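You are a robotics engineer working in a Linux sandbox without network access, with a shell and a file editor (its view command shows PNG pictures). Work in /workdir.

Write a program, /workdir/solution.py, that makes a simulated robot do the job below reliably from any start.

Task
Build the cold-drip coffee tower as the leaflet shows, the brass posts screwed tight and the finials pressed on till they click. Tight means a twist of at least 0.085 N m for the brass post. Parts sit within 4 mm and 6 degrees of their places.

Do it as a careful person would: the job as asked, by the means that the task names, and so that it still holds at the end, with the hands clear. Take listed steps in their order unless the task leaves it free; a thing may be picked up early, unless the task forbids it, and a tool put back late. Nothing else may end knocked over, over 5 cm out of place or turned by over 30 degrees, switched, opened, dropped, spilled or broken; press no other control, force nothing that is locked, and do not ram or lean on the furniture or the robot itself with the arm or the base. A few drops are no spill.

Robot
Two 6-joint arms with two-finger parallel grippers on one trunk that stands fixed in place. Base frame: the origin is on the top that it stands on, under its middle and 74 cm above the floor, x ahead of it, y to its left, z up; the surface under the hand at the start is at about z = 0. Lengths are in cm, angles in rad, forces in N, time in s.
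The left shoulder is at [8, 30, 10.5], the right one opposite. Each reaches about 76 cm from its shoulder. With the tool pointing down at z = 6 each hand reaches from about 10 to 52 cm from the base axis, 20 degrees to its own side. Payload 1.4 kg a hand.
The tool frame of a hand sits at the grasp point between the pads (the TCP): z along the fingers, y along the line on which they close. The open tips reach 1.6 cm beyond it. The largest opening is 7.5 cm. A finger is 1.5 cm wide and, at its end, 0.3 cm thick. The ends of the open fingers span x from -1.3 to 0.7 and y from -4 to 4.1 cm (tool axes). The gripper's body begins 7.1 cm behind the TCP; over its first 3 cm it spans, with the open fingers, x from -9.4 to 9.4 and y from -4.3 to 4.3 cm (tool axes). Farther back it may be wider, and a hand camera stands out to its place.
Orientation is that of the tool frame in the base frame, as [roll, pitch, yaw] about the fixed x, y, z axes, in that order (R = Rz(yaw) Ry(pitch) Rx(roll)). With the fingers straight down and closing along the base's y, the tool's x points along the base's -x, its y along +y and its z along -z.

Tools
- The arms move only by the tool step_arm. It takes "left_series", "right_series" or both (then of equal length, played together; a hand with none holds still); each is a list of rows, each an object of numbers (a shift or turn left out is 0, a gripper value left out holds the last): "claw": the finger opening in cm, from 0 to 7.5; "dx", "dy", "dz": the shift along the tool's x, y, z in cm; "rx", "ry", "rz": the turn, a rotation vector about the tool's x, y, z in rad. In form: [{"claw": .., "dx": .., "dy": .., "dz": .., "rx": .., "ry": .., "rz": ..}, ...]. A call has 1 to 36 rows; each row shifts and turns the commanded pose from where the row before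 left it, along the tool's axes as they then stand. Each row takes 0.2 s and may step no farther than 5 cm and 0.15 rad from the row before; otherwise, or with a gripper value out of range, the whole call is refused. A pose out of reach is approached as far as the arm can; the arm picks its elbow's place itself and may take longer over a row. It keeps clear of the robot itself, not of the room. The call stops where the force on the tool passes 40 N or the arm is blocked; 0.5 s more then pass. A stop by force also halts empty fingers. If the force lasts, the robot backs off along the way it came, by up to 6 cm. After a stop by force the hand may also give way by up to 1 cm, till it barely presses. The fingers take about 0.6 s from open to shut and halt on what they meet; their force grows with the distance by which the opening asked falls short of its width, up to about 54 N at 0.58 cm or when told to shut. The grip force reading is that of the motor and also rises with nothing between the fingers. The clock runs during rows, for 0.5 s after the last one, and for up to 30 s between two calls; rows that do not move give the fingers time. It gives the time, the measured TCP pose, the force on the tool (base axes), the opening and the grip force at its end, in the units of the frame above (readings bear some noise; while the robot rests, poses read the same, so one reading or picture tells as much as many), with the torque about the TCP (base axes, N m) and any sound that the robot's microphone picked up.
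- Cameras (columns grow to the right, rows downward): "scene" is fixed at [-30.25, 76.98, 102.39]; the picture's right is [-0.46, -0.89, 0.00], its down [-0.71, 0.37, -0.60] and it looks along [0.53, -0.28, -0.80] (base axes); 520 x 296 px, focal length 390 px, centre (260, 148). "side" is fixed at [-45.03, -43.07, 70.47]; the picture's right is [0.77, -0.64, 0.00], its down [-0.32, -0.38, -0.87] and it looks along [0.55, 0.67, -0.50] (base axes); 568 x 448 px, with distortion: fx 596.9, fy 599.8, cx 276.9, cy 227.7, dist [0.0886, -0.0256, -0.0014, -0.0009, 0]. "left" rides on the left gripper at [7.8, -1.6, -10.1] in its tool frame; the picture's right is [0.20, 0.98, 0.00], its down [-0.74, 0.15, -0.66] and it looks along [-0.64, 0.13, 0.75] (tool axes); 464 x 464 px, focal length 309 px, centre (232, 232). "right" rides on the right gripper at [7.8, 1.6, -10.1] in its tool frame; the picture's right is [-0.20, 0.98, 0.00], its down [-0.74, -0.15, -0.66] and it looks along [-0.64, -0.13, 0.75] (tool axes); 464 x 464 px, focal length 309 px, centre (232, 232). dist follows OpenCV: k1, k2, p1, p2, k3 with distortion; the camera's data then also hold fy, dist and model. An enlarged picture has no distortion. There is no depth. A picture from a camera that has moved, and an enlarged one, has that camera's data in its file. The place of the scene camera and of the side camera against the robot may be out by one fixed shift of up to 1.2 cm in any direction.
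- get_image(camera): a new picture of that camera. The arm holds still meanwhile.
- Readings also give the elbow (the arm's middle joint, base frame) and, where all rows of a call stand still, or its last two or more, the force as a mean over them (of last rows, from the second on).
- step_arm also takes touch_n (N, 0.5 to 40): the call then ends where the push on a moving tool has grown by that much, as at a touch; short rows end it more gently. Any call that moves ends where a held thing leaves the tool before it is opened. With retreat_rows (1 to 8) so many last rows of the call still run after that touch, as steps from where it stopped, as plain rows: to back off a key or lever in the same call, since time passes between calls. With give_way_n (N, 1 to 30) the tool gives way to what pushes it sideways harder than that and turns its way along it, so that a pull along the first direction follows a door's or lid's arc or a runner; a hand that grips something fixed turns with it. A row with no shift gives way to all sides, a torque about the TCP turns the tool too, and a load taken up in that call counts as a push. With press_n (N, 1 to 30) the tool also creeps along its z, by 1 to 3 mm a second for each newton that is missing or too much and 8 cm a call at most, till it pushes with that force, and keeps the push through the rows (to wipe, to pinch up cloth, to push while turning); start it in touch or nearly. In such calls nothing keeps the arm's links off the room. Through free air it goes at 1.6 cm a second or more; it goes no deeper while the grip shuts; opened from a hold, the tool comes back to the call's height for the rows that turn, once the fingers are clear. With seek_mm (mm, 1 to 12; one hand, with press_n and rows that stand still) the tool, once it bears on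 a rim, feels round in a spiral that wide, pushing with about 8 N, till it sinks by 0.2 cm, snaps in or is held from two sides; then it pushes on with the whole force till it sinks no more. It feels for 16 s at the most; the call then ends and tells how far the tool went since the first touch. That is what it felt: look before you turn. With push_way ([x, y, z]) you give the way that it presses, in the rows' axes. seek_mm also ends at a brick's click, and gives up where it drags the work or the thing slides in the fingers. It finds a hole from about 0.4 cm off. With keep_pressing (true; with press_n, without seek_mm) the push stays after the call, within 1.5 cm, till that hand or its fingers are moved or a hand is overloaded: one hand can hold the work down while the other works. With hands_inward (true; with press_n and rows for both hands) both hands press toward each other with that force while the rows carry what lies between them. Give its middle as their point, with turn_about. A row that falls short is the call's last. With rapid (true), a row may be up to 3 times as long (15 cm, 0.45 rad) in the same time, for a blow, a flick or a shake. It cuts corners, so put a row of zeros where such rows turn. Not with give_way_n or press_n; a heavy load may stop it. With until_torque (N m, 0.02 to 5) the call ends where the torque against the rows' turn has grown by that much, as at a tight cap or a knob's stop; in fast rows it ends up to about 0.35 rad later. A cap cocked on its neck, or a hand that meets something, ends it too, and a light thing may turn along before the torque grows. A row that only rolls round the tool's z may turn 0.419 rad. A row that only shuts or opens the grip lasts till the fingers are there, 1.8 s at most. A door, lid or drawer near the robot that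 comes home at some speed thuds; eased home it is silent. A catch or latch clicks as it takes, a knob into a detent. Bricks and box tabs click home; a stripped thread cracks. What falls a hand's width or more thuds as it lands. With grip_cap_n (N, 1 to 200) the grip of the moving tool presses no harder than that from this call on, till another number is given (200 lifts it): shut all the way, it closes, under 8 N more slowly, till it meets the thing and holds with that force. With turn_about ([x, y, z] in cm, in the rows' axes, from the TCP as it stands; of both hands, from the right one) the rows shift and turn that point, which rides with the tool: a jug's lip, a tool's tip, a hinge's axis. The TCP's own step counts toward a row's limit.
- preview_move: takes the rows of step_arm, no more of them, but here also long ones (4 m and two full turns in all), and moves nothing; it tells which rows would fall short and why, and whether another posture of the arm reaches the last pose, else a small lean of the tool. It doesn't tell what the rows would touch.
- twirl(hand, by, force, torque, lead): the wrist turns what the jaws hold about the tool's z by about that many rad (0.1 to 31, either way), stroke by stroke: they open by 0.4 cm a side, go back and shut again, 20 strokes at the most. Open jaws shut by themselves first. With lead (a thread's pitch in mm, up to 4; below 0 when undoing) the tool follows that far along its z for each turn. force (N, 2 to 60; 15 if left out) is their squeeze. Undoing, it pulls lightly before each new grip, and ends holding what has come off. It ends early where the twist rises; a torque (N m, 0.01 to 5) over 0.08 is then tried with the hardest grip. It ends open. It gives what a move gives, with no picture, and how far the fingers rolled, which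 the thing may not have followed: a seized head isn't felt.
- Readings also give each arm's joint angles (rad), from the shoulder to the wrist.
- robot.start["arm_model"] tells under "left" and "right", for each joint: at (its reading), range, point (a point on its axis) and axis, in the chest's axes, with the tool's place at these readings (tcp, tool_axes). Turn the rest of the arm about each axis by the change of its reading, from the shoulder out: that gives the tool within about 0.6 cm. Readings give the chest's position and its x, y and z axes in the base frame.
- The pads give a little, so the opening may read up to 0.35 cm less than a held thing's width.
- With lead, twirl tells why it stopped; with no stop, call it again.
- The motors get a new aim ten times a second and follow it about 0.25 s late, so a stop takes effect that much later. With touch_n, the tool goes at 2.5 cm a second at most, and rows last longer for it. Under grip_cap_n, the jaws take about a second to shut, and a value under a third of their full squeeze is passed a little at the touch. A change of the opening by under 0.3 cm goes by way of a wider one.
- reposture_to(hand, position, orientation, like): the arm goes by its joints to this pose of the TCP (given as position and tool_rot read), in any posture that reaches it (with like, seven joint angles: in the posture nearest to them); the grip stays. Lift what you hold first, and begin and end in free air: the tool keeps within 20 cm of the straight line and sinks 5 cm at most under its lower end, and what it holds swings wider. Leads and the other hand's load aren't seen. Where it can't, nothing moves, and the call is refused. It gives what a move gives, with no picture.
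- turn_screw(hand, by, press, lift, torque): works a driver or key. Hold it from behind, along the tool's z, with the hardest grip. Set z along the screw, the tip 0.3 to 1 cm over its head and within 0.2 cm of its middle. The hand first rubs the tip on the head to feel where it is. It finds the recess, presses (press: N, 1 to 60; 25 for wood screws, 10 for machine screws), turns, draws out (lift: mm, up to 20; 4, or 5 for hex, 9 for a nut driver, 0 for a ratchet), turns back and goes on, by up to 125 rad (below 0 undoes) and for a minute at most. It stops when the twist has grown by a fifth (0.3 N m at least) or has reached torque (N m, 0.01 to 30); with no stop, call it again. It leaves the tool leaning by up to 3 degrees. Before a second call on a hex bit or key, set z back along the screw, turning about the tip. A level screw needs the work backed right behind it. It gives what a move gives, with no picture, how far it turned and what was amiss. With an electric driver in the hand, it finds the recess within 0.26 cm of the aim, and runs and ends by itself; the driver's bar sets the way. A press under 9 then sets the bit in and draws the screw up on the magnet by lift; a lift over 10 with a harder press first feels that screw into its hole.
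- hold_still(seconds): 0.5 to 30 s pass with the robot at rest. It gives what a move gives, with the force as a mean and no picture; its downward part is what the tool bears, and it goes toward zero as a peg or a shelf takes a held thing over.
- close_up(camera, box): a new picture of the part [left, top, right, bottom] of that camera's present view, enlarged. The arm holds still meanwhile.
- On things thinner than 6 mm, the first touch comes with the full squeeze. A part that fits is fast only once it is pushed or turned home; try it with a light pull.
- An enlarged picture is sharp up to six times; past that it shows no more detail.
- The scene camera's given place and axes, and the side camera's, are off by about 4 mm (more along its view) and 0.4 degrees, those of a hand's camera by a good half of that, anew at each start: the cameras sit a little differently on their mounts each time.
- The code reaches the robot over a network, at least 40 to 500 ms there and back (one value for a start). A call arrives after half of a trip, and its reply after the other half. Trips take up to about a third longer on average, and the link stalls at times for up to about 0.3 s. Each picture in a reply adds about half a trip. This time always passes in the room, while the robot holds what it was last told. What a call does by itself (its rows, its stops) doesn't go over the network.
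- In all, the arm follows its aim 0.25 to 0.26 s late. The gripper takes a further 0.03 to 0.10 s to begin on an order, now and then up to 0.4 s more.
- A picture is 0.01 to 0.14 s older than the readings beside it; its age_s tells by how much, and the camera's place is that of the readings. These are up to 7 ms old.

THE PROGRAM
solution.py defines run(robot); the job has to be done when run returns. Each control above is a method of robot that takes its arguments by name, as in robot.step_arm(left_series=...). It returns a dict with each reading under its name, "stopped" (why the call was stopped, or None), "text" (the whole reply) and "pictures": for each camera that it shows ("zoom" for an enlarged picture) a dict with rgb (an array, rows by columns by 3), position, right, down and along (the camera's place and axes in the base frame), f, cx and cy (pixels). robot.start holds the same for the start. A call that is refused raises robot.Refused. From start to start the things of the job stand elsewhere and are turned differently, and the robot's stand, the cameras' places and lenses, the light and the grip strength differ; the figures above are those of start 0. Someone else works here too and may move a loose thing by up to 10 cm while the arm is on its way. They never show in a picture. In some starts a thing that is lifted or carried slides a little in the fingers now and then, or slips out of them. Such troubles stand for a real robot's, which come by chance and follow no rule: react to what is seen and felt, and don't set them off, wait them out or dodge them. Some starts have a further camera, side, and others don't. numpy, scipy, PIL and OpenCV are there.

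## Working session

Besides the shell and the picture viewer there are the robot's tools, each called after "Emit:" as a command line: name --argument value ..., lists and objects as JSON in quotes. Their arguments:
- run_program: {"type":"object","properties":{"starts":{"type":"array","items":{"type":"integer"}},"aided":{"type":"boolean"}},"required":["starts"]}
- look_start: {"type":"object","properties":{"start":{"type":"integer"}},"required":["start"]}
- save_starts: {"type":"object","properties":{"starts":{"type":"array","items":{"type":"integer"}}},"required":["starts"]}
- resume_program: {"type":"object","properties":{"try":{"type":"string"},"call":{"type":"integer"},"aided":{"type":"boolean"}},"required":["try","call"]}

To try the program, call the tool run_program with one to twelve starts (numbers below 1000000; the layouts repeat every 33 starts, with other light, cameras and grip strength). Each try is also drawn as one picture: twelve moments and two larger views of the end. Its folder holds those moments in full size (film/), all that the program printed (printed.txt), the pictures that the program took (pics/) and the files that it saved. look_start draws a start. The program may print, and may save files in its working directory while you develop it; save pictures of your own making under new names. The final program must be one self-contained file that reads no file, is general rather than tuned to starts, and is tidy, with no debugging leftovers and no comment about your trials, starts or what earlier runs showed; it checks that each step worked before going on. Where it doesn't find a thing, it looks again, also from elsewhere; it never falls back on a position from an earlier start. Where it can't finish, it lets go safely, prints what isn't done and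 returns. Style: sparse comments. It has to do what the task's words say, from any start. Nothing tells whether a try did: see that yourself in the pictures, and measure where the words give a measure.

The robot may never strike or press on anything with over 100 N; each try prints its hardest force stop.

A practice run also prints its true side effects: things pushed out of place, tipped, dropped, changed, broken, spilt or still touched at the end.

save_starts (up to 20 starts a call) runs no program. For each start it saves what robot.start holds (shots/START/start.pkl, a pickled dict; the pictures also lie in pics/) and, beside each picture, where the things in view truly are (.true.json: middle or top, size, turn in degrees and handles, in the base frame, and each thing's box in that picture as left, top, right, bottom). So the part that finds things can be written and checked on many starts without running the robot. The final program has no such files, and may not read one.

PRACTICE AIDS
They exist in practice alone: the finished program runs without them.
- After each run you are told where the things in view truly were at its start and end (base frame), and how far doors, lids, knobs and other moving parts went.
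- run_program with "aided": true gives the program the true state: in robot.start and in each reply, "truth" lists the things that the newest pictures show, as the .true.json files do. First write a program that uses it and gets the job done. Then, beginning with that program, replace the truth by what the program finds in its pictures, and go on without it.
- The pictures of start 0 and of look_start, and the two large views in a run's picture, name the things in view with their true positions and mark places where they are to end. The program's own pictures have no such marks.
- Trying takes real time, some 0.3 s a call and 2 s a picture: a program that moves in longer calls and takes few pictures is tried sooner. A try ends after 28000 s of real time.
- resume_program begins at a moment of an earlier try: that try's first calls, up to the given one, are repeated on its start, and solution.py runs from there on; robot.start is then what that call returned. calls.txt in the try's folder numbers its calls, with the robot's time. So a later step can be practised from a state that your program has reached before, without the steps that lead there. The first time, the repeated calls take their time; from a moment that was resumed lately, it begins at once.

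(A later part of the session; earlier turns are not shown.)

```bash
cd /workdir; cat src/f_bench.py
```

```text
# ---------------------------------------------------------------- the bench

class Trouble(Exception):
    """Something did not go as planned."""


class Blocked(Trouble):
    """A move was stopped."""


class Part(Node):
    """A part that is missing, loose, held or built."""

    def __init__(self, est, kind):
        super().__init__(est, kind, np.eye(4), np.ones(6))
        self.state, self.matched, self.doubts, self.sharpest, self.fits = 'missing', False, 0, np.inf, {}
        self.ray = None  # the one direction from which it has been seen so far
        self.trusted = None  # where it last was for sure
        self.handled, self.width, self.way, self.turned, self.homes = False, 0.0, None, 0.0, []

    def lost(self):
        return self.state == 'missing' and self.trusted is not None

    def fallen(self):
        return self.state == 'loose' and lies(self.pose())

    def least(self):
        """The quality from which an outline counts as this part. Many a corner looks a little like a finial."""
        return 0.55 if self.kind == 'finial' and self.state == 'loose' else 0.42

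    def middle(self):
        return apply(self.pose(), UP * HEIGHT[self.kind] / 2)


LOOSE_KINDS = ['base', 'deck', 'deck', 'collar', 'lid', *GLASSES, 'spreader', 'filter', 'finial', 'finial', 'finial']
ALIKE = {kind: family for family in (GLASSES, ('spreader', 'filter')) for kind in family}
BOLTED = ('base', 'deck')
SLIDE = np.array([0.5, 0.04, 0.5, 1.5 * DEG, 7 * DEG, 1.5 * DEG])


def trial(picture, M, members, others, blocks, sigma=spread(1.5, 0.03, 0.3, 0)):
    """Fits (kind, place) members of a frame near M to one picture, apart from the estimate. Returns outlines and pose."""
    est, picture = Filter(), copy.copy(picture)
    picture.camera = Node(est, 'camera', picture.camera.pose(), np.zeros(6))
    holder = Node(est, 'holder', M, sigma)
    holder.reset(None, M, sigma)
    nodes = [Node(est, kind, at(place), spread(0.05, 0, 0, 0), holder) for kind, place in members]

    def outlines():
        hiding = others + [(node, node.pose()) for node in nodes]
        return [line for line in (Outline(picture, node, hiding, blocks) for node in nodes) if len(line.uv) >= 8]

    return fit_outlines(est, outlines, (est.x.copy(), est.P.copy()), (9, 6, 4, 3) if lies(M) else (4, 3))[0], holder.pose()


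def bolt_yaw(picture, part, others, blocks):
    """The turn of the base or a deck at which its three studs or holes fit best, or None if that is not plain."""
    M, C = part.pose(), picture.camera.pose()
    eye, yaws, scores = C[:3, 3], np.arange(0, 360, 1.5) * DEG, []
    _, _, z0, z1, r, _, _, _ = SHAPES[part.kind][-1]
    if z1 > z0:
        across = unit(np.cross(UP, eye - M[:3, 3]))
        offsets = np.array([s * r * across + z * UP for s in (1, -1) for z in np.linspace(z0 + 0.15, z1 - 0.15, 4)])
        way = np.tile(UP, (8, 1))
    else:
        offsets, way = np.c_[circle(r, 8), np.full(8, z1)], np.c_[circle(1, 8)[:, ::-1] * [-1, 1], np.zeros(8)]
    X = (M[:3, 3] + 5.5 * np.c_[np.cos(yaws), np.sin(yaws), 0 * yaws][:, None] + offsets).reshape(-1, 3)
    uv = picture.project(X, C)[0]
    along = picture.project(X + 0.01 * np.tile(way, (len(yaws), 1)), C)[0] - uv
    seen = picture.inside(uv) & unhidden(X, eye, blocks, 0.2)
    for other, N in others:
        if other is not part:
            seen &= ~hidden_by(other.kind, apply(inverse(N), X), apply(inverse(N), eye))
    x, y = np.clip(uv, 0, picture.size - 1).astype(int).T
    strength = np.where(seen, picture.edge_maps(1)[direction_bin(along[:, ::-1] * [-1, 1]), y, x], 0)
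    scores = strength.reshape(3, -1, 8).mean(2).sum(0)
    best = np.argmax(scores)
    rival = scores[np.abs(wrap(yaws[:len(scores)] - yaws[best], 120 * DEG)) > 12 * DEG].max()
    return yaws[best] if scores[best] > max(0.9, 1.5 * rival) else None


def slides(picture, part, blocks):
    """Motions between the fingers, in the tool's frame, after which a held part's outline lies well on edges."""
    M, tool = part.relative(), part.parent.pose()
    C = inverse(tool) @ picture.camera.pose()
    eye = apply(inverse(M), C[:3, 3])
    X, way = outline(part.kind, eye, norm(eye), 0.25)
    shown = ~hidden_by(part.kind, X, eye) & unhidden(apply(tool @ M, X), picture.camera.position(), blocks, 0.1)
    X, way, scale = X[shown], way[shown], 2 ** int(np.log2(picture.focal[0] / 130))
    steps = np.array(list(itertools.product(np.arange(-3.3, 1, 0.15), np.arange(-0.9, 1, 0.15))))
    shifts, maps, found = steps @ [M[:3, 2], np.cross(M[:3, 2], (0, 1, 0))], picture.edge_maps(scale), []
    for angle in np.arange(-24, 25, 2) * DEG:
        turn = about(PINCH, (0, angle, 0))
        here, ahead = (picture.project(apply(turn @ M, points), C)[0] for points in (X, X + 0.01 * way))
        uv = picture.project(apply(turn @ M, X) + shifts[:, None], C)[0]
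        x, y = np.moveaxis(np.clip(uv / scale, 0, np.array(maps.shape[:0:-1]) - 1).astype(int), -1, 0)
        seen = ((uv > 0) & (uv < picture.size)).all(-1)
        strength = maps[direction_bin((ahead - here)[:, ::-1] * [-1, 1]), y, x] * seen
        scores = strength.sum(1) / np.maximum(seen.sum(1), 0.6 * len(X) + 1) - 0.01 * norm(steps, axis=1)
        found.append((scores.max(), at(shifts[np.argmax(scores)]) @ turn))
    return [max(found[k:k + 5], key=lambda pair: pair[0])[1] for k in range(0, len(found), 5)]


class Bench:
    """What is known of the robot and the things, and the ways to move and to look."""

    def __init__(self, robot):
        self.robot, self.est = robot, Filter()
        self.arms = {side: Arm(self.est, side, robot.start) for side in SIDES}
        self.parts = [Part(self.est, kind) for kind in LOOSE_KINDS + [kind for kind, _ in RACK]]
        self.rack, self.base = Part(self.est, 'rack'), self.parts[0]
        self.in_rack = dict(zip(self.parts[len(LOOSE_KINDS):], RACK))
        self.cameras, self.views, self.table, self.rests, self.decoys, self.clicked = {}, {}, {}, [], [], False
        for name, data in robot.start['pictures'].items():
            self.add_camera(name, data)
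        self.unseen, self.rng = np.ones(len(SPOTS)), np.random.default_rng(0)
        self.daring = 0  # how much of the safety margins is given up because no way was found
        self.known_free = [(x, 30 * s) for x in (-14, 6) for s in (1, -1)]
        self.known_free += [p for arm in self.arms.values() for p in arm.foot[:2] + circle(6, 8)]
        self.known_free += [p for arm in self.arms.values() for p in arm.position()[:2] + circle(4, 8)]

    def add_camera(self, name, data):
        if name in SIDES:
            local, sigma = inverse(self.arms[name].reading) @ camera_pose(data), [0.15, 0.15, 0.3, 0.005, 0.004, 0.004]
        else:
            local, sigma = camera_pose(data), spread(0.9, 0.9, 0.4, 0.4)
        self.cameras[name] = Node(self.est, 'camera', local, sigma, self.arms.get(name))
        self.views[name] = Picture(self.cameras[name], data)

    def known(self):
        return [part for part in self.parts if part.state != 'missing']

    def missing(self):
        return [part for part in self.parts if part.state == 'missing']

    def blocks(self):
        return [piece for arm in self.arms.values() for piece in arm.blocks()] + [(block, np.eye(4)) for block in MAST]

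    def other(self, arm):
        return self.arms['left' if arm.side == 'right' else 'right']

    # -------- moving

    def space(self, arm, without=(), alone=False, spare=0.06, coming=()):
        """What the arm has to keep clear of; if alone, the other arm is taken to have made way."""
        things = [part for part in self.parts + [self.rack] if part.state in ('loose', 'built') or part.lost() and not part.handled]
        points = [apply(part.pose(), SURFACE[part.kind]) for part in things if part not in without]
        other = self.other(arm)
        robot = robot_points(zip(LINK_BLOCKS[:3], links(other.side, FOLDED)) if alone else other.blocks())
        fence = ConvexHull(self.known_free).equations
        return Space(arm, np.vstack([*points, *self.rests, *coming, PLATES]), robot, fence, spare, self.daring)

    def ground(self):
        """The height to travel above, since things may have been moved or not yet found."""
        return max([CRUISE] + [HEIGHT[part.kind] + STANDS_AT.get(part.kind, 0) for part in self.missing()])

    def call(self, name, **arguments):
        reply = getattr(self.robot, name)(**arguments)
        self.clicked |= any('heard' in line and ('snap' in line or 'click' in line) for line in reply['text'].splitlines())
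        for arm in self.arms.values():
            arm.read(reply)
        return reply

    def play(self, arm, path, step=4.3, turn=0.135, claw=None, free=True, rest=0, **options):
        """Moves through the joint angles of path. Returns why it was stopped, if that was asked for by options."""
        rows = arm.rows(paced(arm.side, [arm.q] + list(path), step, turn)) + [{'dx': 0.0}] * rest
        if claw is not None:
            rows[0]['claw'] = float(claw)
        for chunk in np.array_split(np.array(rows), (len(rows) + 35) // 36):
            reply = self.call('step_arm', **{arm.side + '_series': list(chunk)}, **options)
            if reply['stopped'] or 'out of reach' in reply['text']:
                arm.lose_command()
                arm.refused += [arm.q] * ('would meet' in reply['text'])
                self.check_load(arm, 'left the tool' in reply['text'])
                if options and reply['stopped']:
                    return reply['stopped']
                raise Blocked(f'the {arm.side} arm was stopped: {reply["stopped"] or "out of reach"}')
        self.check_load(arm)
        if free and norm(arm.force) < 12:
            arm.learn_command()
        return None

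    def check_load(self, arm, gone=False):
        part = arm.load
        if not part or arm.width > 0.6 * part.width and not gone:
            return
        if part.kind in ('brass', 'black') and abs(arm.width - 0.75) < 0.15:
            part.local, part.width = part.local @ at(-3.6 * UP), arm.width
            part.loosen(2 * SLIDE, at(PINCH))
            raise Trouble(f'the {part.kind} post hangs by its pin')
        arm.load, part.trusted = None, at(part.middle() * [1, 1, 0])
        self.lose(part)
        raise Trouble(f'the {part.kind} slipped out of the fingers')

    def claw(self, arm, opening, force=None):
        reply = self.call('step_arm', **{arm.side + '_series': [{'claw': float(opening)}]}, **({'grip_cap_n': force} if force else {}))
        if reply['stopped'] or 'out of reach' in reply['text']:
            arm.lose_command()

    def follow(self, arm, poses, step=1.5, turn=0.1, **options):
        """Moves the tool through true poses, on straight lines."""
        path, A = [], arm.pose()
        for B in poses:
            count = int(max(norm((B - A)[:3, 3]) / step, norm(rotvec(A[:3, :3].T @ B[:3, :3])) / turn) * 2) + 1
            path += [arm.aim(between(A, B, u)) for u in np.linspace(0, 1, count + 1)[1:]]
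            A = B
        if any(q is None or slack(q) < -0.01 for q in path):
            raise Trouble(f'a pose is out of the {arm.side} arm\'s reach')
        return self.play(arm, [np.array(path)], step, turn, **options)

    def go(self, arm, goal, opening=None):
        """Moves to the joint angles goal by a clear way."""
        load = arm.load and (arm.load.kind, arm.load.relative())
        path = self.space(arm).route(goal, opening or arm.width, load, self.ground())
        if path is None:
            raise Trouble(f'no clear way for the {arm.side} arm')
        if opening and opening < arm.width - 1:
            self.claw(arm, opening)
        self.play(arm, path[1:], claw=opening)

    def make_way(self, arm, points):
        """Parks the arm away from these points, unless it is well away from them."""
        def room(q):
            return tree.query(space.body(q), distance_upper_bound=18)[0].min().clip(0, 18)

        space, tree = self.space(arm), KDTree(points)
        present = room(arm.q)
        if present > 12:
            return
        goals = [(room(q), q) for q in PARKS if space.clearance(q, arm.width, None, self.ground()) > ROOMY]
        goals = [(travel(q, arm.q) - 5 * np.log1p(gap), q) for gap, q in goals if gap > 1.1 * present]
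        for _, q in sorted(goals, key=lambda goal: goal[0])[:4]:
            with contextlib.suppress(Trouble):
                return self.go(arm, q)

    # -------- looking

    def snap(self, name, box=None):
        if box is None:
            return self.robot.get_image(camera=name)['pictures'][name]
        return self.robot.close_up(camera=name, box=[int(round(edge)) for edge in box])['pictures']['zoom']

    def look(self, arm, points=None):
        """Looks with a hand's camera, at all that it sees or closely at these points."""
        box = None
        if points is not None:
            view = self.views[arm.side]
            uv = np.clip(view.project(points)[0], 0, view.size)
            size = np.clip(np.ptp(uv, axis=0).max(), view.size.min() / 2.5, view.size.min())
            corner = np.clip((uv.min(0) + uv.max(0) - size) / 2, 0, view.size - size)
            box = np.r_[corner, corner + size] if size < 0.8 * view.size.min() else None
        data = self.snap(arm.side, box)
        if arm.side not in self.cameras:
            self.add_camera(arm.side, data)
        return self.study(arm.side, data)

    def overview(self, name, weights):
        """Looks over the table in enlarged pictures of a fixed camera."""
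        view = self.views[name]
        uv, depth = view.project(SPOTS + 2 * UP)
        wanted = view.inside(uv, 0) & (weights > 0.05 * weights.max()) & (depth > 10)
        if not wanted.any():
            return
        size = view.size / np.clip(np.median(depth[wanted]) / view.focal[0] / 0.14, 1.5, 4)
        low, high = np.maximum(uv[wanted].min(0) - 12, 0), np.minimum(uv[wanted].max(0) + 12, view.size)
        low = np.minimum(low, view.size - size)
        edges = [np.linspace(a, max(a, b - n), int(max(b - a - n, 0) / (n - 3) + 1.8)) for a, b, n in zip(low, high, size)]
        boxes = [np.r_[corner, corner + size] for corner in map(np.array, itertools.product(*edges))]
        tiles = [self.snap(name, box) for box in boxes if ((uv[wanted] > box[:2]) & (uv[wanted] < box[2:])).all(1).any()]
        if tiles:
            self.study(name, stitched(tiles))

    def study(self, name, data):
        """Corrects the estimate by a picture and finds in it what is missing or has moved. Returns the outlines by part."""
        picture, est, blocks, known = Picture(self.cameras[name], data), self.est, self.blocks(), self.known()
        eye = picture.camera.position()
        coarseness = {part: norm(part.middle() - eye) / picture.focal[0] for part in known}
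        if name in SIDES and self.arms[name].load:
            self.notice_slide(picture, self.arms[name].load, blocks)
        before, sure = (est.x.copy(), est.P.copy()), self.sure_of(picture.camera)
< truncated lines 283-303 >
... = [part for part in self.parts if part.state == 'missing' or any(line.part is part for line in plain) and part.doubts]
        if wanted:
            self.discover(name, picture, wanted, blocks)
        for part in self.known():
            if part.state == 'loose' and part.doubts > 1:
                self.lose(part)
            elif part.state == 'loose' and part.matched and (part.kind in ALIKE or part.kind in BOLTED) and not part.fallen():
                self.identify(picture, part, blocks)
        return {line.part: line for line in lines}

    def notice_slide(self, picture, part, blocks):
        """Lets a held part have slid in the fingers if that fits the picture better."""
        def suppose(move, share):
            self.est.x, self.est.P, part.local = x.copy(), P.copy(), move @ local
            part.loosen(share * SLIDE, at(PINCH))

        def fit(move, share):
            suppose(move, share)
            lines = track(self.est, [(picture, part)], self.known(), blocks)
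            return sum(line.quality * min(len(line.uv) / (0.7 * expected + 1), 1) for line in lines)

        x, P, local, still = self.est.x, self.est.P, part.local, np.eye(4)
        expected = len(Outline(picture, part, self.all_but([part]), blocks).uv)
        options = [(fit(still, 0) + 0.1, still, 0), (fit(still, 1), still, 1)]
        suppose(still, 0)
        if options[0][0] < 0.85 and expected > 20:
            axis = np.cross(part.relative()[:3, 2], (0, 1, 0))
            sags = [about(PINCH, axis * angle * DEG) for angle in (-7, -3, 3, 7) if part.kind == 'deck']
            options += [(fit(move, 0.5) - 0.03, move, 0.5) for move in slides(picture, part, blocks) + sags]
        suppose(*max(options, key=lambda option: option[0])[1:])

    def trust(self, part):
        """Takes a part to be where it seems, and the room round it to be free."""
        part.ray, part.trusted = None, part.pose()
        self.known_free += list(part.middle()[:2] + circle(max(RADIUS[part.kind], 4), 8))

    def doubt(self, part):
        if any(other.matched for other in self.in_rack):
            self.in_rack.pop(part, None)
        part.doubts += part.state == 'loose'
        if part.doubts > 1:
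            self.lose(part)

    def sure_of(self, camera):
        J = camera.jacobian()[3:]
        return np.trace(J @ self.est.P @ J.T) < (1.5 * DEG) ** 2

    def lose(self, part):
        for member in self.in_rack if part in self.in_rack else [part]:
            member.state, member.doubts, member.sharpest, member.way = 'missing', 0, np.inf, None
            if member.lost():
                member.reset(None, member.trusted, np.zeros(6))
        self.unseen = np.maximum(self.unseen, 1 if part.lost() and part.ray is None else 0.3)

    def discover(self, name, picture, wanted, blocks):
        """Looks for these parts in a picture, and notes which spots of the table it shows."""
        eye, (uv, depth) = picture.camera.position(), picture.project(SPOTS)
        shown = picture.inside(uv, 12) & (depth > 5) & REACHED
        shown[shown] = unhidden(SPOTS[shown], eye, blocks, 1.0)
        tints = tint(picture.smooth[tuple(uv[shown].astype(int).T[::-1])])
        tints = tints[(np.abs(tints[:, :2] - (0.08, -0.25)) < 0.15).all(1)]
        if len(tints) > 15:
            self.table[name] = np.median(tints, 0)
        if name not in self.table:
            return
        scan, found = Scan(picture, blocks, self.table[name]), []
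        for finder in (self.find_rack, self.find_standing, self.find_lying):
            found += finder(scan, [part for part in wanted if part not in found], blocks)
        for part in found:
            part.matched, part.doubts = True, 0
        if found:
            track(self.est, [(picture, part) for part in found], self.known(), blocks, search=False)
        self.unseen[shown] *= 0.6
        shown &= picture.inside(uv, 3 * picture.focal[0] / np.maximum(depth[:, None], 5))
        shown[shown] = unhidden(SPOTS[shown], eye, blocks, 2.5)
        for part, M in self.all_but([part for part in wanted if part not in found]):
            shown[shown] = ~hidden_by(part.kind, apply(inverse(M), SPOTS[shown]), apply(inverse(M), eye), -1.0)
        self.unseen[shown] *= np.interp(norm(SPOTS[shown] - eye, axis=1) / picture.focal[0], (0.15, 0.3), (0.12, 1))

    def all_but(self, parts):
        return [(part, part.pose()) for part in self.known() if part not in parts]

    def find_rack(self, scan, wanted, blocks):
        racked = [part for part in self.in_rack if part in wanted]
        members = [self.in_rack[part] for part in racked]
        for M in scan.rack_poses(members) if racked else []:
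            lines, M = trial(scan.picture, M, members, self.all_but(wanted), blocks, spread(1.5, 0.03, 0.3, 5))
            if sum(line.quality > 0.6 for line in lines) >= max(0.55 * len(members), 1):
                self.rack.reset(None, M, spread(3, 0.03, 0.2, 5))
                self.rack.state = 'loose'
                for part in racked:
                    part.reset(self.rack, at(self.in_rack[part][1]), spread(0.08, 0.04, 0.6, 0))
                    part.state, part.ray = 'loose', unit(part.middle() - scan.picture.camera.position())
                    if len(racked) > 2:
                        self.trust(part)
                return racked
        return []

    def find_standing(self, scan, wanted, blocks):
        guesses, singles = [], [part for part in wanted if part not in self.in_rack]
        for kind in {kind for part in singles for kind in ALIKE.get(part.kind, [part.kind])}:
            handled = any(part.handled for part in singles if part.kind == kind)
            poses, sigma = standing(STANDS_AT.get(kind, 0) / (1 + handled)), spread(1.5, 0.6 if handled else 0.03, 0.3, 0)
            guesses += [(kind, sigma, *peak) for peak in peaks(scan.scores(kind, poses), poses, 7 if kind == 'finial' else 4)]
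        return self.adopt(scan.picture, guesses, wanted, blocks)

    def find_lying(self, scan, wanted, blocks):
        guesses = []
        for part in wanted:
            if part.trusted is not None and part.kind in LYING and part not in self.in_rack and (part.lost() or part.fallen()):
                poses, cells = lying(part.kind), REACHED & (norm((SPOTS - part.middle())[:, :2], axis=1) < 32)
                guesses += [(part.kind, spread(1.5, 0.4, 3, 6), *peak) for peak in peaks(scan.scores(part.kind, poses, cells), poses, 8)]
        return self.adopt(scan.picture, guesses, wanted, blocks)

    def adopt(self, picture, guesses, wanted, blocks):
        """Gives the (kind, uncertainty, score, pose) guesses that hold up to wanted parts. Returns those parts."""
        def fitted(kind, M, sigma):
            lines, M = trial(picture, M, [(kind, (0, 0, 0))], self.all_but(wanted), blocks, sigma)
            return sum(line.quality for line in lines if len(line.uv) > 0.55 * line.whole), M

        sightings, found = [], []
        for kind, sigma, score, peak in guesses:
            quality, M = fitted(kind, peak, sigma)
            quality -= 0.08 * min(sum(norm(M[:3, 3] - decoy) < 2 for decoy in self.decoys), 2)
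            if quality > 0.58 and quality + score > 1.13 or quality > 0.68 and lies(M):
                sightings.append((quality + score + (kind in BOLTED), kind, M, sigma))
        for _, kind, M, sigma in sorted(sightings, key=lambda sighting: -sighting[0]):
            fitting = [part for part in wanted if part not in self.in_rack and kind in ALIKE.get(part.kind, [part.kind])]
            taken = any(norm((N - M)[:2, 3]) < RADIUS[kind] + RADIUS[part.kind] - 0.5
                        for part, N in self.all_but(wanted) if part.state == 'loose')
            if fitting and not taken and fitted(kind, M, sigma)[0]:
                part = min(fitting, key=lambda part: norm((part.pose() - M)[:2, 3]) if part.lost() or part.doubts else 12 + (part.kind != kind))
                if part.state == 'missing' or norm((part.pose() - M)[:2, 3]) < 15:
                    part.reset(None, M @ at((0, 0, 0), yaw_of(part.pose())), sigma * [2, 2, 1, 1, 1, 1])
                    part.state, part.sharpest, part.fits, part.way = 'loose', np.inf, {kind: 1e-3}, None
                    part.ray = unit(part.middle() - picture.camera.position())
                    self.relabel(part)
                    found.append(part)
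                    wanted = [other for other in wanted if other is not part]
        return found

    def identify(self, picture, part, blocks):
        """Tells parts that look alike apart, and finds the turn of studs and holes, in the sharpest picture so far."""
        coarseness = max(norm(part.middle() - picture.camera.position()) / picture.focal[0], 0.06)
        if coarseness > 0.8 * part.sharpest:
            return
        others = self.all_but([part])
        if part.kind in BOLTED:
            yaw = bolt_yaw(picture, part, others, blocks) if coarseness < 0.2 else None
            if yaw is not None:
                turn = wrap(yaw - yaw_of(part.pose()), 120 * DEG)
                if part.sharpest == np.inf or abs(turn) > 3 * DEG:
                    part.reset(None, part.pose() @ at((0, 0, 0), turn), spread(1, 0.03, 0.3, 2.5))
                    track(self.est, [(picture, part)], self.known(), blocks, search=False)
                part.sharpest = coarseness
            return
        fits = {kind: trial(picture, part.pose(), [(kind, (0, 0, 0))], others, blocks)[0] for kind in ALIKE[part.kind]}
        if all(lines and len(lines[0].uv) > 0.7 * lines[0].whole for lines in fits.values()):
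            part.sharpest, part.fits = coarseness, {kind: lines[0].quality / coarseness for kind, lines in fits.items()}
            self.relabel(part)

    def relabel(self, part):
        family = [other for other in self.parts if other.kind in ALIKE.get(part.kind, ()) and other.state in ('loose', 'missing')]
        kinds = [other.kind for other in family]
        gains = [[other.fits.get(kind, 0) for kind in kinds] for other in family]
        for other, k in zip(family, linear_sum_assignment(gains, maximize=True)[1] if family else []):
            if other.kind != kinds[k]:
                other.kind = kinds[k]
                other.loosen(spread(0.5, 0, 0, 0))

    def likely(self):
        """How likely a missing part is at each spot of the table."""
        def near(parts, reach):
            around = np.array([part.position()[:2] for part in parts] or [(35, 0)])
            weights = REACHED * (np.exp(-(norm(SPOTS[:, None, :2] - around, axis=2).min(1) / reach) ** 2) + 0.01)
            return weights / weights.sum()

        weights = sum(near([part], 14) if part.lost() else near(self.known(), 22) for part in self.missing() or [self.base])
        for part in self.known():
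            weights *= norm((SPOTS - part.position())[:, :2], axis=1) > RADIUS[part.kind] + 2 * (part in self.in_rack) + 1
        return 200 * weights * self.unseen

    def peek(self, arms, points, weights, farthest=60, ray=None):
        """Takes a hand's camera to where it sees most of the weighted points, though not along the ray, and looks."""
        def gain(arm, space, q, blocks):
            frames = space.frames(q)
            C = frames[6] @ self.cameras[arm.side].relative()
            uv, depth = self.views[arm.side].project(points, C)
            distance = norm(points - C[:3, 3], axis=1)
            shown = self.views[arm.side].inside(uv, 30) & (depth > 13) & (distance < farthest)
            if ray is not None:
                shown &= norm(unit(points - C[:3, 3]) - ray, axis=1) > 0.3
            if blocks is None:
                shown &= uv[:, 1] < 0.62 * self.views[arm.side].size[1]
            else:
                shown[shown] = unhidden(points[shown], C[:3, 3], arm_blocks(arm.side, frames, arm.width) + blocks, 0.6)
            return weights[shown] @ (1.4 - distance[shown] / farthest) / (1 + 0.1 * travel(q, arm.q))

        choices, ground, weights = [], self.ground(), np.ones(len(points)) if weights is None else weights
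        high = np.clip(points[:, 2].mean() / 25, 0, 1)
        for arm in arms:
            space, goals = self.space(arm), []
            for a, r, z, turn, lean in self.rng.uniform((-2, 17, 12, -1.4, -0.1), (2, 36, 30 + 14 * high, 1.4, 0.6 + high / 2), (500, 5)):
                goals.append(space.aim(hand_pose(arm.foot * [1, 1, 0] + rz(a) @ (r, 0, z), a + turn, lean)))
            goals = sorted((q for q in goals if q is not None), key=lambda q: -gain(arm, space, q, None))
            clear = itertools.islice((q for q in goals if space.clearance(q, arm.width, None, ground) > ROOMY + 0.5), 8)
            blocks = self.other(arm).blocks() + [(block, np.eye(4)) for block in MAST]
            choices += [(gain(arm, space, q, blocks), arm, q) for q in clear]
        for _, arm, q in sorted(choices, key=lambda choice: -choice[0])[:4]:
            try:
                self.go(arm, q)
            except Trouble:
                continue
            return self.look(arm)
        return {}

    def free_arms(self):
        return [arm for arm in self.arms.values() if not arm.load]

    def verify(self, part):
        """Looks at a part that was seen only once from other directions, and drops it if it is not there."""
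        for _ in range(2):
            if part.state == 'loose' and part.ray is not None:
                self.peek(self.free_arms(), apply(part.pose(), SURFACE[part.kind][::7]), None, 60, part.ray)
        if part.state == 'loose' and part.ray is not None:
            self.decoys.append(part.position())
            self.lose(part)

    def search(self, done, patience=26):
        """Looks from one place after another till done(). Tells whether it came to that."""
        fixed = [name for name in self.cameras if name not in SIDES]
        for attempt in range(patience + 1):
            for part in self.parts:
                self.verify(part)
            if done() or attempt == patience:
                return done()
            if attempt % 6 == 4:
                self.overview(fixed[(attempt // 6 + 1) % len(fixed)], self.likely())
            else:
                self.peek(self.free_arms(), SPOTS, self.likely())

    def survey(self):
        """Finds all the parts and learns the errors of both arms."""
        for arm in self.arms.values():
            self.play(arm, [arm.q - (0, 0.22, 0, 0, 0, 0)], claw=OPEN)
        for name in self.cameras:
            if name not in SIDES and len(self.known()) < 10:
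                self.overview(name, REACHED * (SPOTS[:, 0] < 66))
        for arm in self.arms.values():
            self.look(arm)
        for _ in range(2):
            for arm in self.arms.values():
                known, spots = [part.middle() for part in self.known()], self.likely() * bool(self.missing())
                self.peek([arm], np.vstack([SPOTS] + known), np.r_[spots, np.full(len(known), 0.3 if self.sure_of(arm) else 5)], 70)
        self.search(lambda: not self.missing(), 14)
```

```bash
cd /workdir; cat src/b_est.py src/g_grip.py
```

```text
# ---------------------------------------------------------------- the estimate

class Filter:
    """The mean and covariance of everything that is not known exactly."""

    def __init__(self):
        self.x, self.P = np.zeros(0), np.zeros((0, 0))

    def grow(self, sigma):
        block = slice(len(self.x), len(self.x) + len(sigma))
        self.x, self.P = np.r_[self.x, np.zeros(len(sigma))], block_diag(self.P, np.diag(np.square(sigma)))
        return block

    def measure(self, G, residual, sigma):
        gain = self.P @ G.T @ np.linalg.inv(G @ self.P @ G.T + np.diag(np.square(sigma)))
        self.x, self.P = self.x + gain @ residual, self.P - gain @ G @ self.P

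    def fade(self, block, keep, sigma):
        """Keeps that share of what is known of a block and adds fresh uncertainty."""
        self.x[block] *= keep
        self.P[block] *= np.reshape(keep, (-1, 1))
        self.P[:, block] *= keep
        self.P[block, block] += np.diag(np.square(sigma))


def spread(xy, z, tilt, yaw):
    return np.array([xy, xy, z, tilt * DEG, tilt * DEG, yaw * DEG])


class Node:
    """A rigid thing, with an uncertain pose in its parent's frame."""

    def __init__(self, est, kind, local, sigma, parent=None):
        self.est, self.kind, self.local, self.parent = est, kind, local, parent
        self.block = est.grow(sigma)

    def relative(self):
        x = self.est.x[self.block]
        return self.local @ frame(rot(x[3:]), x[:3])

    def pose(self):
        return self.parent.pose() @ self.relative() if self.parent else self.relative()

    def position(self):
        return self.pose()[:3, 3]

    def jacobian(self):
        J = self.parent.jacobian() if self.parent else np.zeros((6, len(self.est.x)))
        J[:, self.block] += adjoint(self.pose())
        return J

    def loosen(self, sigma, about=None):
        """Lets it have moved, about its own frame or one given in its parent's."""
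        A = np.eye(6) if about is None else adjoint(inverse(self.relative()) @ about)
        self.est.P[self.block, self.block] += A @ np.diag(np.square(sigma)) @ A.T

    def reset(self, parent, local, sigma):
        """Starts afresh from a pose, with an uncertainty along the parent's axes."""
        self.parent, self.local = parent, local
        self.est.fade(self.block, 0.0, np.zeros(6))
        self.loosen(sigma, at(local[:3, 3]))

    def attach(self, parent):
        """Changes the parent and keeps the pose, with all that is known of it."""
        M, J = self.pose(), self.jacobian()
        F = np.eye(len(self.est.x))
        F[self.block] = adjoint(inverse(M)) @ (J - parent.jacobian() if parent else J)
        self.est.P = F @ self.est.P @ F.T
        self.est.x[self.block] = 0
        self.parent, self.local = parent, inverse(parent.pose()) @ M if parent else M

    def motion_against(self, other, M):
        """How the state moves this node against the other, as a small motion of the frame M."""
        return adjoint(inverse(M)) @ (self.jacobian() - other.jacobian() if other else self.jacobian())


# ---------------------------------------------------------------- pictures

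class Picture:
    def __init__(self, camera, data):
        self.camera, self.rgb = camera, np.asarray(data['rgb'], np.float32)
        self.focal = np.array([data['f'], data.get('fy', data['f'])])
        self.centre, self.size = np.array([data['cx'], data['cy']]), np.array(self.rgb.shape[1::-1])
        self.smooth = cv2.GaussianBlur(self.rgb, (0, 0), 0.7)
        self.known = data.get('known', np.ones(self.rgb.shape[:2], bool))
        self.levels = {}

    def project(self, X, C=None):
        """Pixels and depths of points."""
        c = apply(inverse(self.camera.pose() if C is None else C), X)
        return c[..., :2] / np.maximum(c[..., 2:], 0.1) * self.focal + self.centre, c[..., 2]

    def on_plane(self, uv, z):
        C = self.camera.pose()
        rays = np.c_[(uv - self.centre) / self.focal, np.ones(len(uv))] @ C[:3, :3].T
        return C[:3, 3] + rays * ((z - C[2, 3]) / np.minimum(rays[:, 2], -1e-3))[:, None]

    def inside(self, uv, border=3):
        x, y = np.clip(uv, 0, self.size - 1).astype(int).T
        return ((uv > border) & (uv < self.size - border)).all(-1) & self.known[y, x]

    def steps(self, uv, normal, reach):
        """The offsets and strengths of the clearest edges across each point of an outline."""
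        s = np.arange(-reach - 1, reach + 1.01, 0.5)
        along, profile = normal[:, ::-1] * [1, -1], 0
        for k in (-1.2, 0, 1.2):
            at_ = ((uv + k * along - 0.5)[:, None] + s[:, None] * normal[:, None]).astype(np.float32)
            profile = profile + cv2.remap(self.smooth, at_, None, cv2.INTER_LINEAR, borderMode=cv2.BORDER_REPLICATE) / 3
        g = norm(profile[:, 2:] - profile[:, :-2], axis=2)
        a, b, c = g[:, :-2], g[:, 1:-1], g[:, 2:]
        strength = np.where((b >= a) & (b > c), b * b / (b * b + (2 + 0.025 * profile[:, 2:-2].mean(2)) ** 2), 0)
        offset = s[2:-2] + 0.25 * (a - c) / np.minimum(a - 2 * b + c, -1e-6)
        light = profile.mean(2) + 5
        offset += 0.4 * (light[:, 4:] - light[:, :-4]) / (light[:, 4:] + light[:, :-4])  # blur lets the brighter side grow
        rank = strength * (1 + 0.05 * np.log1p(b))
        best = np.argsort(-rank, axis=1)[:, :4]
        return np.take_along_axis(offset, best, 1), np.take_along_axis(strength, best, 1)

    def edge_maps(self, scale):
        """Edge strength by direction (eight of them), in a copy of the picture shrunk by scale."""
        if scale not in self.levels:
            small = cv2.resize(self.rgb, None, fx=1 / scale, fy=1 / scale, interpolation=cv2.INTER_AREA)
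            small = cv2.GaussianBlur(small, (0, 0), 0.9)
            gx, gy = cv2.Sobel(small, -1, 1, 0) / 8, cv2.Sobel(small, -1, 0, 1) / 8
            xx, xy, yy = (gx * gx).sum(2), (gx * gy).sum(2), (gy * gy).sum(2)
            floor = xx + yy + (2 + 0.025 * small.mean(2)) ** 2
            self.levels[scale] = np.array([np.maximum((xx - yy) * np.float32(np.cos(a)) + 2 * xy * np.float32(np.sin(a)), 0) / floor
                                           for a in np.arange(8) * np.pi / 4])
        return self.levels[scale]


def direction_bin(normal):
    return np.round(np.arctan2(normal[..., 1], normal[..., 0]) * 8 / np.pi).astype(int) % 8


class Outline:
    """The edges of one part that one picture should show."""

    def __init__(self, picture, part, others, blocks, gap=3.5):
        self.picture, self.part = picture, part
        C, self.M = picture.camera.pose(), part.pose()
        eye = C[:3, 3]
        own_eye = apply(inverse(self.M), eye)
        local, way = outline(part.kind, own_eye, picture.focal[0], gap)
        X = apply(self.M, local)
        uv, depth = picture.project(X, C)
        shown = ~hidden_by(part.kind, local, own_eye)
        self.whole = shown.sum()
        keep = np.flatnonzero(shown & picture.inside(uv) & (depth > 2))
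        for other, M in others:
            if other is not part and len(keep) and self.may_hide(other, M, eye):
                A = inverse(M)
                keep = keep[~hidden_by(other.kind, apply(A, X[keep]), apply(A, eye))]
        for block, M in blocks:
            if len(keep):
                A = inverse(M)
                keep = keep[~block.hides(apply(A, X[keep]), apply(A, eye), 0.12)]
        X, self.uv, depth = X[keep], uv[keep], depth[keep]
        along = unit(picture.project(X + 0.01 * way[keep] @ self.M[:3, :3].T, C)[0] - self.uv)
        self.normal = along[:, ::-1] * [-1, 1]
        across = self.normal * picture.focal
        pull = np.c_[across, -((self.uv - picture.centre) * self.normal).sum(1)] / depth[:, None] @ C[:3, :3].T
        self.middle = X.mean(0) if len(X) else self.M[:3, 3]
        self.rows = np.c_[pull, np.cross(X - self.middle, pull)]
        self.G = part.motion_against(picture.camera, at(self.middle))
        self.ray, self.quality, self.shares = self.middle - eye, 0.0, np.ones(len(X))
        if part.kind == 'collar':  # black on black hardly shows
            self.shares[~on_silhouette(part.kind, local[keep], way[keep], own_eye)] = 0.15

    def may_hide(self, other, M, eye):
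        mine, theirs = apply(self.M, UP * HEIGHT[self.part.kind] / 2) - eye, apply(M, UP * HEIGHT[other.kind] / 2) - eye
        sizes = [np.hypot(RADIUS[kind], HEIGHT[kind] / 2) for kind in (self.part.kind, other.kind)]
        return norm(unit(mine) - unit(theirs)) < 1.3 * (sizes[0] / norm(mine) + sizes[1] / norm(theirs))

    def model_error(self):
        pixel = norm(self.ray) / self.picture.focal[0]
        size = np.hypot(RADIUS[self.part.kind], HEIGHT[self.part.kind] / 2)
        sideways = np.hypot(0.01, 0.15 * pixel)
        shift = sideways ** 2 * np.eye(3) + np.outer(self.ray, self.ray) * (sideways / size) ** 2
        return block_diag(shift, np.eye(3) * (sideways / size) ** 2)

    def pixel_jacobian(self):
        C = self.picture.camera.pose()
        c = self.ray @ C[:3, :3]
        return np.c_[np.eye(2), -c[:2] / c[2]] * self.picture.focal[:, None] / c[2] @ C[:3, :3].T @ self.G[:3]

    def best_shift(self, covariance):
        """Where the whole outline fits best, within three sigma of where it is expected."""
        reach = min(3 * np.sqrt(np.linalg.eigvalsh(covariance)[1]) + 2, 200)
        size = self.uv.std(0).min()
        scale = 2 ** int(np.clip(np.log2(max(min(reach / 8, size / 4), 1)), 0, 3))
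        n = int(reach / scale) + 1
        maps = np.pad(self.picture.edge_maps(scale), ((0, 0), (n + 1, n + 1), (n + 1, n + 1)))
        score = sum(maps[k, y + 1:y + 2 * n + 2, x + 1:x + 2 * n + 2]
                    for (x, y), k in zip((self.uv / scale).astype(int), direction_bin(self.normal))) / len(self.uv)
        shifts = np.stack(np.meshgrid(*[np.arange(-n, n + 1.0) * scale] * 2), -1)
        distance = (shifts @ np.linalg.inv(covariance + np.eye(2) * scale ** 2) * shifts).sum(-1)
        best = np.unravel_index(np.argmax(score - 0.01 * distance), score.shape)
        return shifts[best], score[best], scale


def fit_outlines(est, make, prior, reaches):
    """Moves the state till the outlines lie on edges. Returns them, with the covariance that follows."""
    x0, P0 = prior
    for reach in reaches:
        lines = make()
        if not lines:
            return [], P0
        G = np.vstack([line.G for line in lines])
        S = G @ P0 @ G.T + block_diag(*[line.model_error() for line in lines])
        mean, d = G @ (x0 - est.x), np.zeros(len(G))
        steps = [line.picture.steps(line.uv, line.normal, reach) for line in lines]
        for width in np.geomspace(reach / 2, 0.8, 7):
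            H, b = [], []
            for line, (offset, strength), move in zip(lines, steps, d.reshape(-1, 6)):
                miss = offset - (line.rows @ move)[:, None]
                weight = strength * np.exp(-0.5 * (miss / width) ** 2)
                line.quality = np.average(weight.max(1), weights=line.shares)
                weight = weight / (weight.sum(1, keepdims=True) + 0.25) / (0.9 * width) ** 2
                H.append(line.rows.T * weight.sum(1) @ line.rows)
                b.append(line.rows.T @ (weight * miss).sum(1))
            H = block_diag(*H)
            K = np.linalg.inv(np.eye(len(G)) + H @ S)
            pull = K @ (np.concatenate(b) + H @ (d - mean))
            d = mean + S @ pull
        est.x = x0 + P0 @ G.T @ pull
    P = P0 - P0 @ G.T @ K @ H @ G @ P0
    return lines, (P + P.T) / 2


def track(est, pairs, parts, blocks, least=0.42, search=True):
    """Corrects the estimate by (picture, part) pairs. Returns the outlines; those under least were not used."""
    def outlines(chosen):
        others = [(part, part.pose()) for part in parts]
        lines = [Outline(picture, part, others, blocks) for picture, part in chosen]
        return [line for line in lines if len(line.uv) >= 8]

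    prior = est.x.copy(), est.P.copy()
    for line in sorted(outlines(pairs if search else []), key=lambda line: -len(line.uv)):
        for line in outlines([(line.picture, line.part)]):
            G = line.pixel_jacobian()
            covariance = G @ est.P @ G.T
            if np.trace(covariance) > 1.5 ** 2:
                shift, score, scale = line.best_shift(covariance)
                if score > least:
                    est.measure(G, shift, [scale, scale])
    lines, P = fit_outlines(est, lambda: outlines(pairs), prior, (7 if search else 4, 3))
    good = [line for line in lines if line.quality >= least]
    if len(good) < len(lines):
        again, P = fit_outlines(est, lambda: outlines([(line.picture, line.part) for line in good]), prior, (3,))
        lines = again + [line for line in lines if line not in good]
        if not again:
            est.x = prior[0]
    est.P = P
    return lines


# ---------------------------------------------------------------- grips and places

# the height of the fingertips over the part's bottom, and its width between them
GRIPS = {
    'brass': (6.4, 1.7), 'black': (6.4, 1.7), 'valve': (7.55, 0.98), 'finial': (0.45, 1.8), 'filter': (2.85, 1.08),
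    'collar': (0.8, 5.6), 'spreader': (0.8, 4.8), 'lid': (0.8, 5.8), 'beaker': (6.2, 5.6), 'narrow': (3.7, 4.8),
    'wide': (4.3, 5.8), 'deck': (0.15, 5.2),
}
# heights over the seat: where the part enters something, where it is let go, where it is free; and how far the fingers open
SEATS = {
    'brass': ([0.82], 0, 6.7, 1.6), 'beaker': ([1.15], 0, 14.0, 0.9), 'collar': ([0.7], 0, 7.3, 0.9),
    'deck': ([2.6], 0, 4.6, 2.0), 'narrow': ([1.55], 0, 5.0, 1.6), 'filter': ([4.8], 0.8, 6.6, 0.6),
    'spreader': ([0.7], 0, 2.8, 1.4), 'black': ([1.6], 0, 6.0, 1.4), 'finial': ([1.2], 0.2, 3.3, 1.4),
    'wide': ([1.62], 0, 5.0, 1.4), 'valve': ([1.7], 0, 7.9, 1.4), 'lid': ([3.2, 0.7], 0, 4.8, 1.4),
}
# how far from its bottom a lying part is held
WAISTS = {'brass': 6.2, 'black': 6.2, 'valve': 8.25, 'finial': 1.2, 'filter': 3.15, 'beaker': 4.6, 'narrow': 4.2, 'wide': 4.5}
TIPS = [(-0.6, 0, 1.6), (0.7, 0, 1.6)]
LEANS = np.array([-32, -24, -16, -8, 0, 4, 10, 16, 22, 28, 34, 40, 45, 50, 56]) * DEG
HEADINGS = np.arange(0, 360, 6) * DEG
HOVER, THREAD, TOUCH, LAG, TIGHT = 0.45, 0.33, 8, 0.4, 2.5
FIRM = 0.16  # N m: the twist that is asked for, and the joints' friction on top of it
# where a part is tried, one after the other: ahead of its seat, to the left of it, and turned
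SHIFTS = np.array([(0, 0, 0), (0, 0, 0), (0.15, 0, 0.025), (-0.15, 0, -0.025), (0.08, 0.14, -0.025), (0.08, -0.14, 0.025),
                   (0.3, 0, 0), (-0.3, 0, 0)])


def grip_of(kind, lean, side=0):
    """The tool's pose in the frame of the part. A deck is held by its rim and its middle hole, on either side."""
    M = hand_pose((0, 0, 0), 0, lean)
    return at((-apply(M, PINCH)[0], 4.5 * side, GRIPS[kind][0] - apply(M, TIPS)[:, 2].min())) @ M


def grips_of(kind):
    if kind == 'deck':
        return [(lean, grip_of(kind, lean, side)) for lean in LEANS[LEANS >= 0] for side in (1, -1)]
    return [(lean, grip_of(kind, lean)) for lean in LEANS]


def lying_grips(kind):
    """The grips on a part that lies with its top ahead of the hand or behind it."""
    grips = []
    for lean, tilt in itertools.product(np.array([-44, -34, -20, 0, 20, 32, 42, 50]) * DEG, (LYING[kind], -LYING[kind])):
        rest, M = frame(ry(tilt), UP * lift_of(kind, abs(tilt))), hand_pose((0, 0, 0), 0, lean)
        x, _, z = apply(rest, UP * WAISTS[kind])
        if kind != 'filter' or -85 * DEG < lean + tilt < 125 * DEG:  # else the fingers meet its disc
            grips.append((lean, inverse(rest) @ at((x - apply(M, PINCH)[0], 0, max(0.4 * z, z - 1.2) - apply(M, TIPS)[:, 2].min())) @ M))
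    return grips


def levelled(grip):
    return frame(rz(-heading_of(grip))) @ grip


class Place:
    """Where a part rests, given in a parent's frame, and the way up from there. A lying part's top points to yaw."""

    def __init__(self, kind, parent, offset, way=None, tilt=0.0, yaw=None):
        self.kind, self.parent, self.offset, self.tilt, self.yaw = kind, parent, np.array(offset, float), tilt, yaw
        self.entries, self.floor, self.top, gap = self.way = way or SEATS[kind]
        self.opening, self.plumb, self.lift = min(GRIPS[kind][1] + gap, OPEN), self.entries[0] + HOVER + 0.1, lift_of(kind, tilt)

    def point(self):
        M = self.parent.pose() if self.parent else np.eye(4)
        mouth = apply(M, self.offset + UP * (0 if self.tilt else self.entries[-1]))
        return np.r_[mouth[:2], max(apply(M, self.offset)[2], self.lift)]

    def headings(self, grip, wanted):
        return wanted if self.yaw is None else np.array([self.yaw + np.pi * (levelled(grip)[0, 2] < 0)])

    def holding(self, point, heading, grip):
        """The pose of the tool that holds the part at that point."""
        grip = levelled(grip)
        return frame(rz(heading) @ ry(np.copysign(self.tilt, grip[0, 2])), point) @ grip

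    def heights(self):
        stages = np.linspace(self.floor, self.plumb, int(self.plumb / 2) + 2), np.linspace(self.plumb, self.top, int(self.top / 2) + 2)
        return np.r_[stages[0], stages[1][1:]]


def open_way(kind, z, depth):
    """The way up from a place that is not on the tower."""
    return [depth], 0, max(CRUISE + ROOMY - z, HEIGHT[kind] - GRIPS[kind][0] + ROOMY), 2.4


def place_of(part):
    M = part.pose()
    if lies(M):
        return Place(part.kind, part, (0, 0, 0), open_way(part.kind, 0, 0.3), tilt_of(M), np.arctan2(M[1, 2], M[0, 2]))
    depth = 1.7 if RADIUS[part.kind] < 1 and M[2, 3] > 0.5 else 0.3
    return Place(part.kind, part, (0, 0, 0), part.way or open_way(part.kind, M[2, 3], depth))


class Station:
    """One way for a hand to hold a part at a place and to rise from it."""

    def __init__(self, space, place, heading, grip, point=None, whim=0.0):
        self.space, self.arm, self.place, self.grip, self.heights = space, space.arm, place, grip, place.heights()
        self.heading, self.point = place.headings(grip, [heading])[0], place.point() if point is None else point
        point, M = self.point, place.holding(self.point, self.heading, grip)
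        self.way, self.cost = space.column(M, point, self.heights, place.plumb), np.inf
        if self.way:
            self.poses, self.top = [pose for pose, _ in self.way], self.way[-1][1]
            q = self.way[0][1]
            self.leeway = min(leeway(q) for height, (_, q) in zip(self.heights, self.way) if height <= place.plumb)
            self.flaws = (self.leeway < 0.08) + 2 * sum(any(travel(q, bad) < 0.25 for _, q in self.way) for bad in self.arm.refused)
            self.cost = (5 * max(0.2 - self.leeway, 0) + 0.25 * (q[4] ** 2 + q[5] ** 2) + (norm((point - self.arm.foot)[:2]) / 50) ** 2
                         + norm(rotvec(M[:3, :3].T @ self.poses[-1][:3, :3])) + TIGHT * self.flaws + whim)
            if place.kind == 'finial' and place.way is SEATS['finial']:
                self.cost += 20 * max(0.06 - slack(pushing(q, space.frames(q), point, 18)), 0)

    def rooms(self):
        rooms = []
        for height, (_, q) in zip(self.heights, self.way or []):
            load = (self.place.kind, inverse(self.grip)) if height > self.place.plumb + 0.5 else None
            rooms.append(self.space.clearance(q, self.place.opening, load))
            if rooms[-1] < -0.1:
                break
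        return np.array(rooms or [-1])

    def price(self):
        """The cost, with that of passing close to things."""
        least, short = self.rooms.min(), np.maximum(1.4 - self.rooms, 0) ** 2
        return self.cost + 2 * short.mean() + 2 * short.max() + TIGHT * (least < 0.3) if least > 0.05 else np.inf

    def pose_at(self, height):
        k = np.interp(height, self.heights, range(len(self.heights)))
        return between(self.poses[int(k)], self.poses[int(np.ceil(k))], k % 1)

    def tight(self):
        return self.flaws > 0 or self.rooms.min() < 0.3


def stations(space, place, grip, headings, whim):
    """Those that are in reach, by their number among the headings."""
    point, headings = place.point(), place.headings(grip, headings)
    facing = (np.abs(wrap(headings - bearing(space.side, point))) < 2.3) & (norm(point - space.arm.foot) < 80)
    found = {k: Station(space, place, headings[k], grip, point, whim()) for k in np.flatnonzero(facing)}
    return {k: station for k, station in found.items() if station.way}


def best_of(group, limit=np.inf):
    """The station with the least price, if that is under the limit."""
    best = None
    for station in sorted(group, key=lambda station: station.cost):
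        if station.cost < limit and station.price < limit:
            best, limit = station, station.price
    return best


def best_pair(options):
    """Of (extra cost, stations to take at, stations to set down at) options, the cheapest two stations, or None."""
    best, least = None, np.inf
    options = [(extra + min(s.cost for s in starts), extra, starts, ends) for extra, starts, ends in options if starts and ends]
    for bound, extra, starts, ends in sorted(options, key=lambda option: option[0] + min(s.cost for s in option[3])):
        end = best_of(ends, least - bound)
        start = end and best_of(starts, least - extra - end.price)
        if start:
            best, least = (start, end), extra + start.price + end.price
    return best
```

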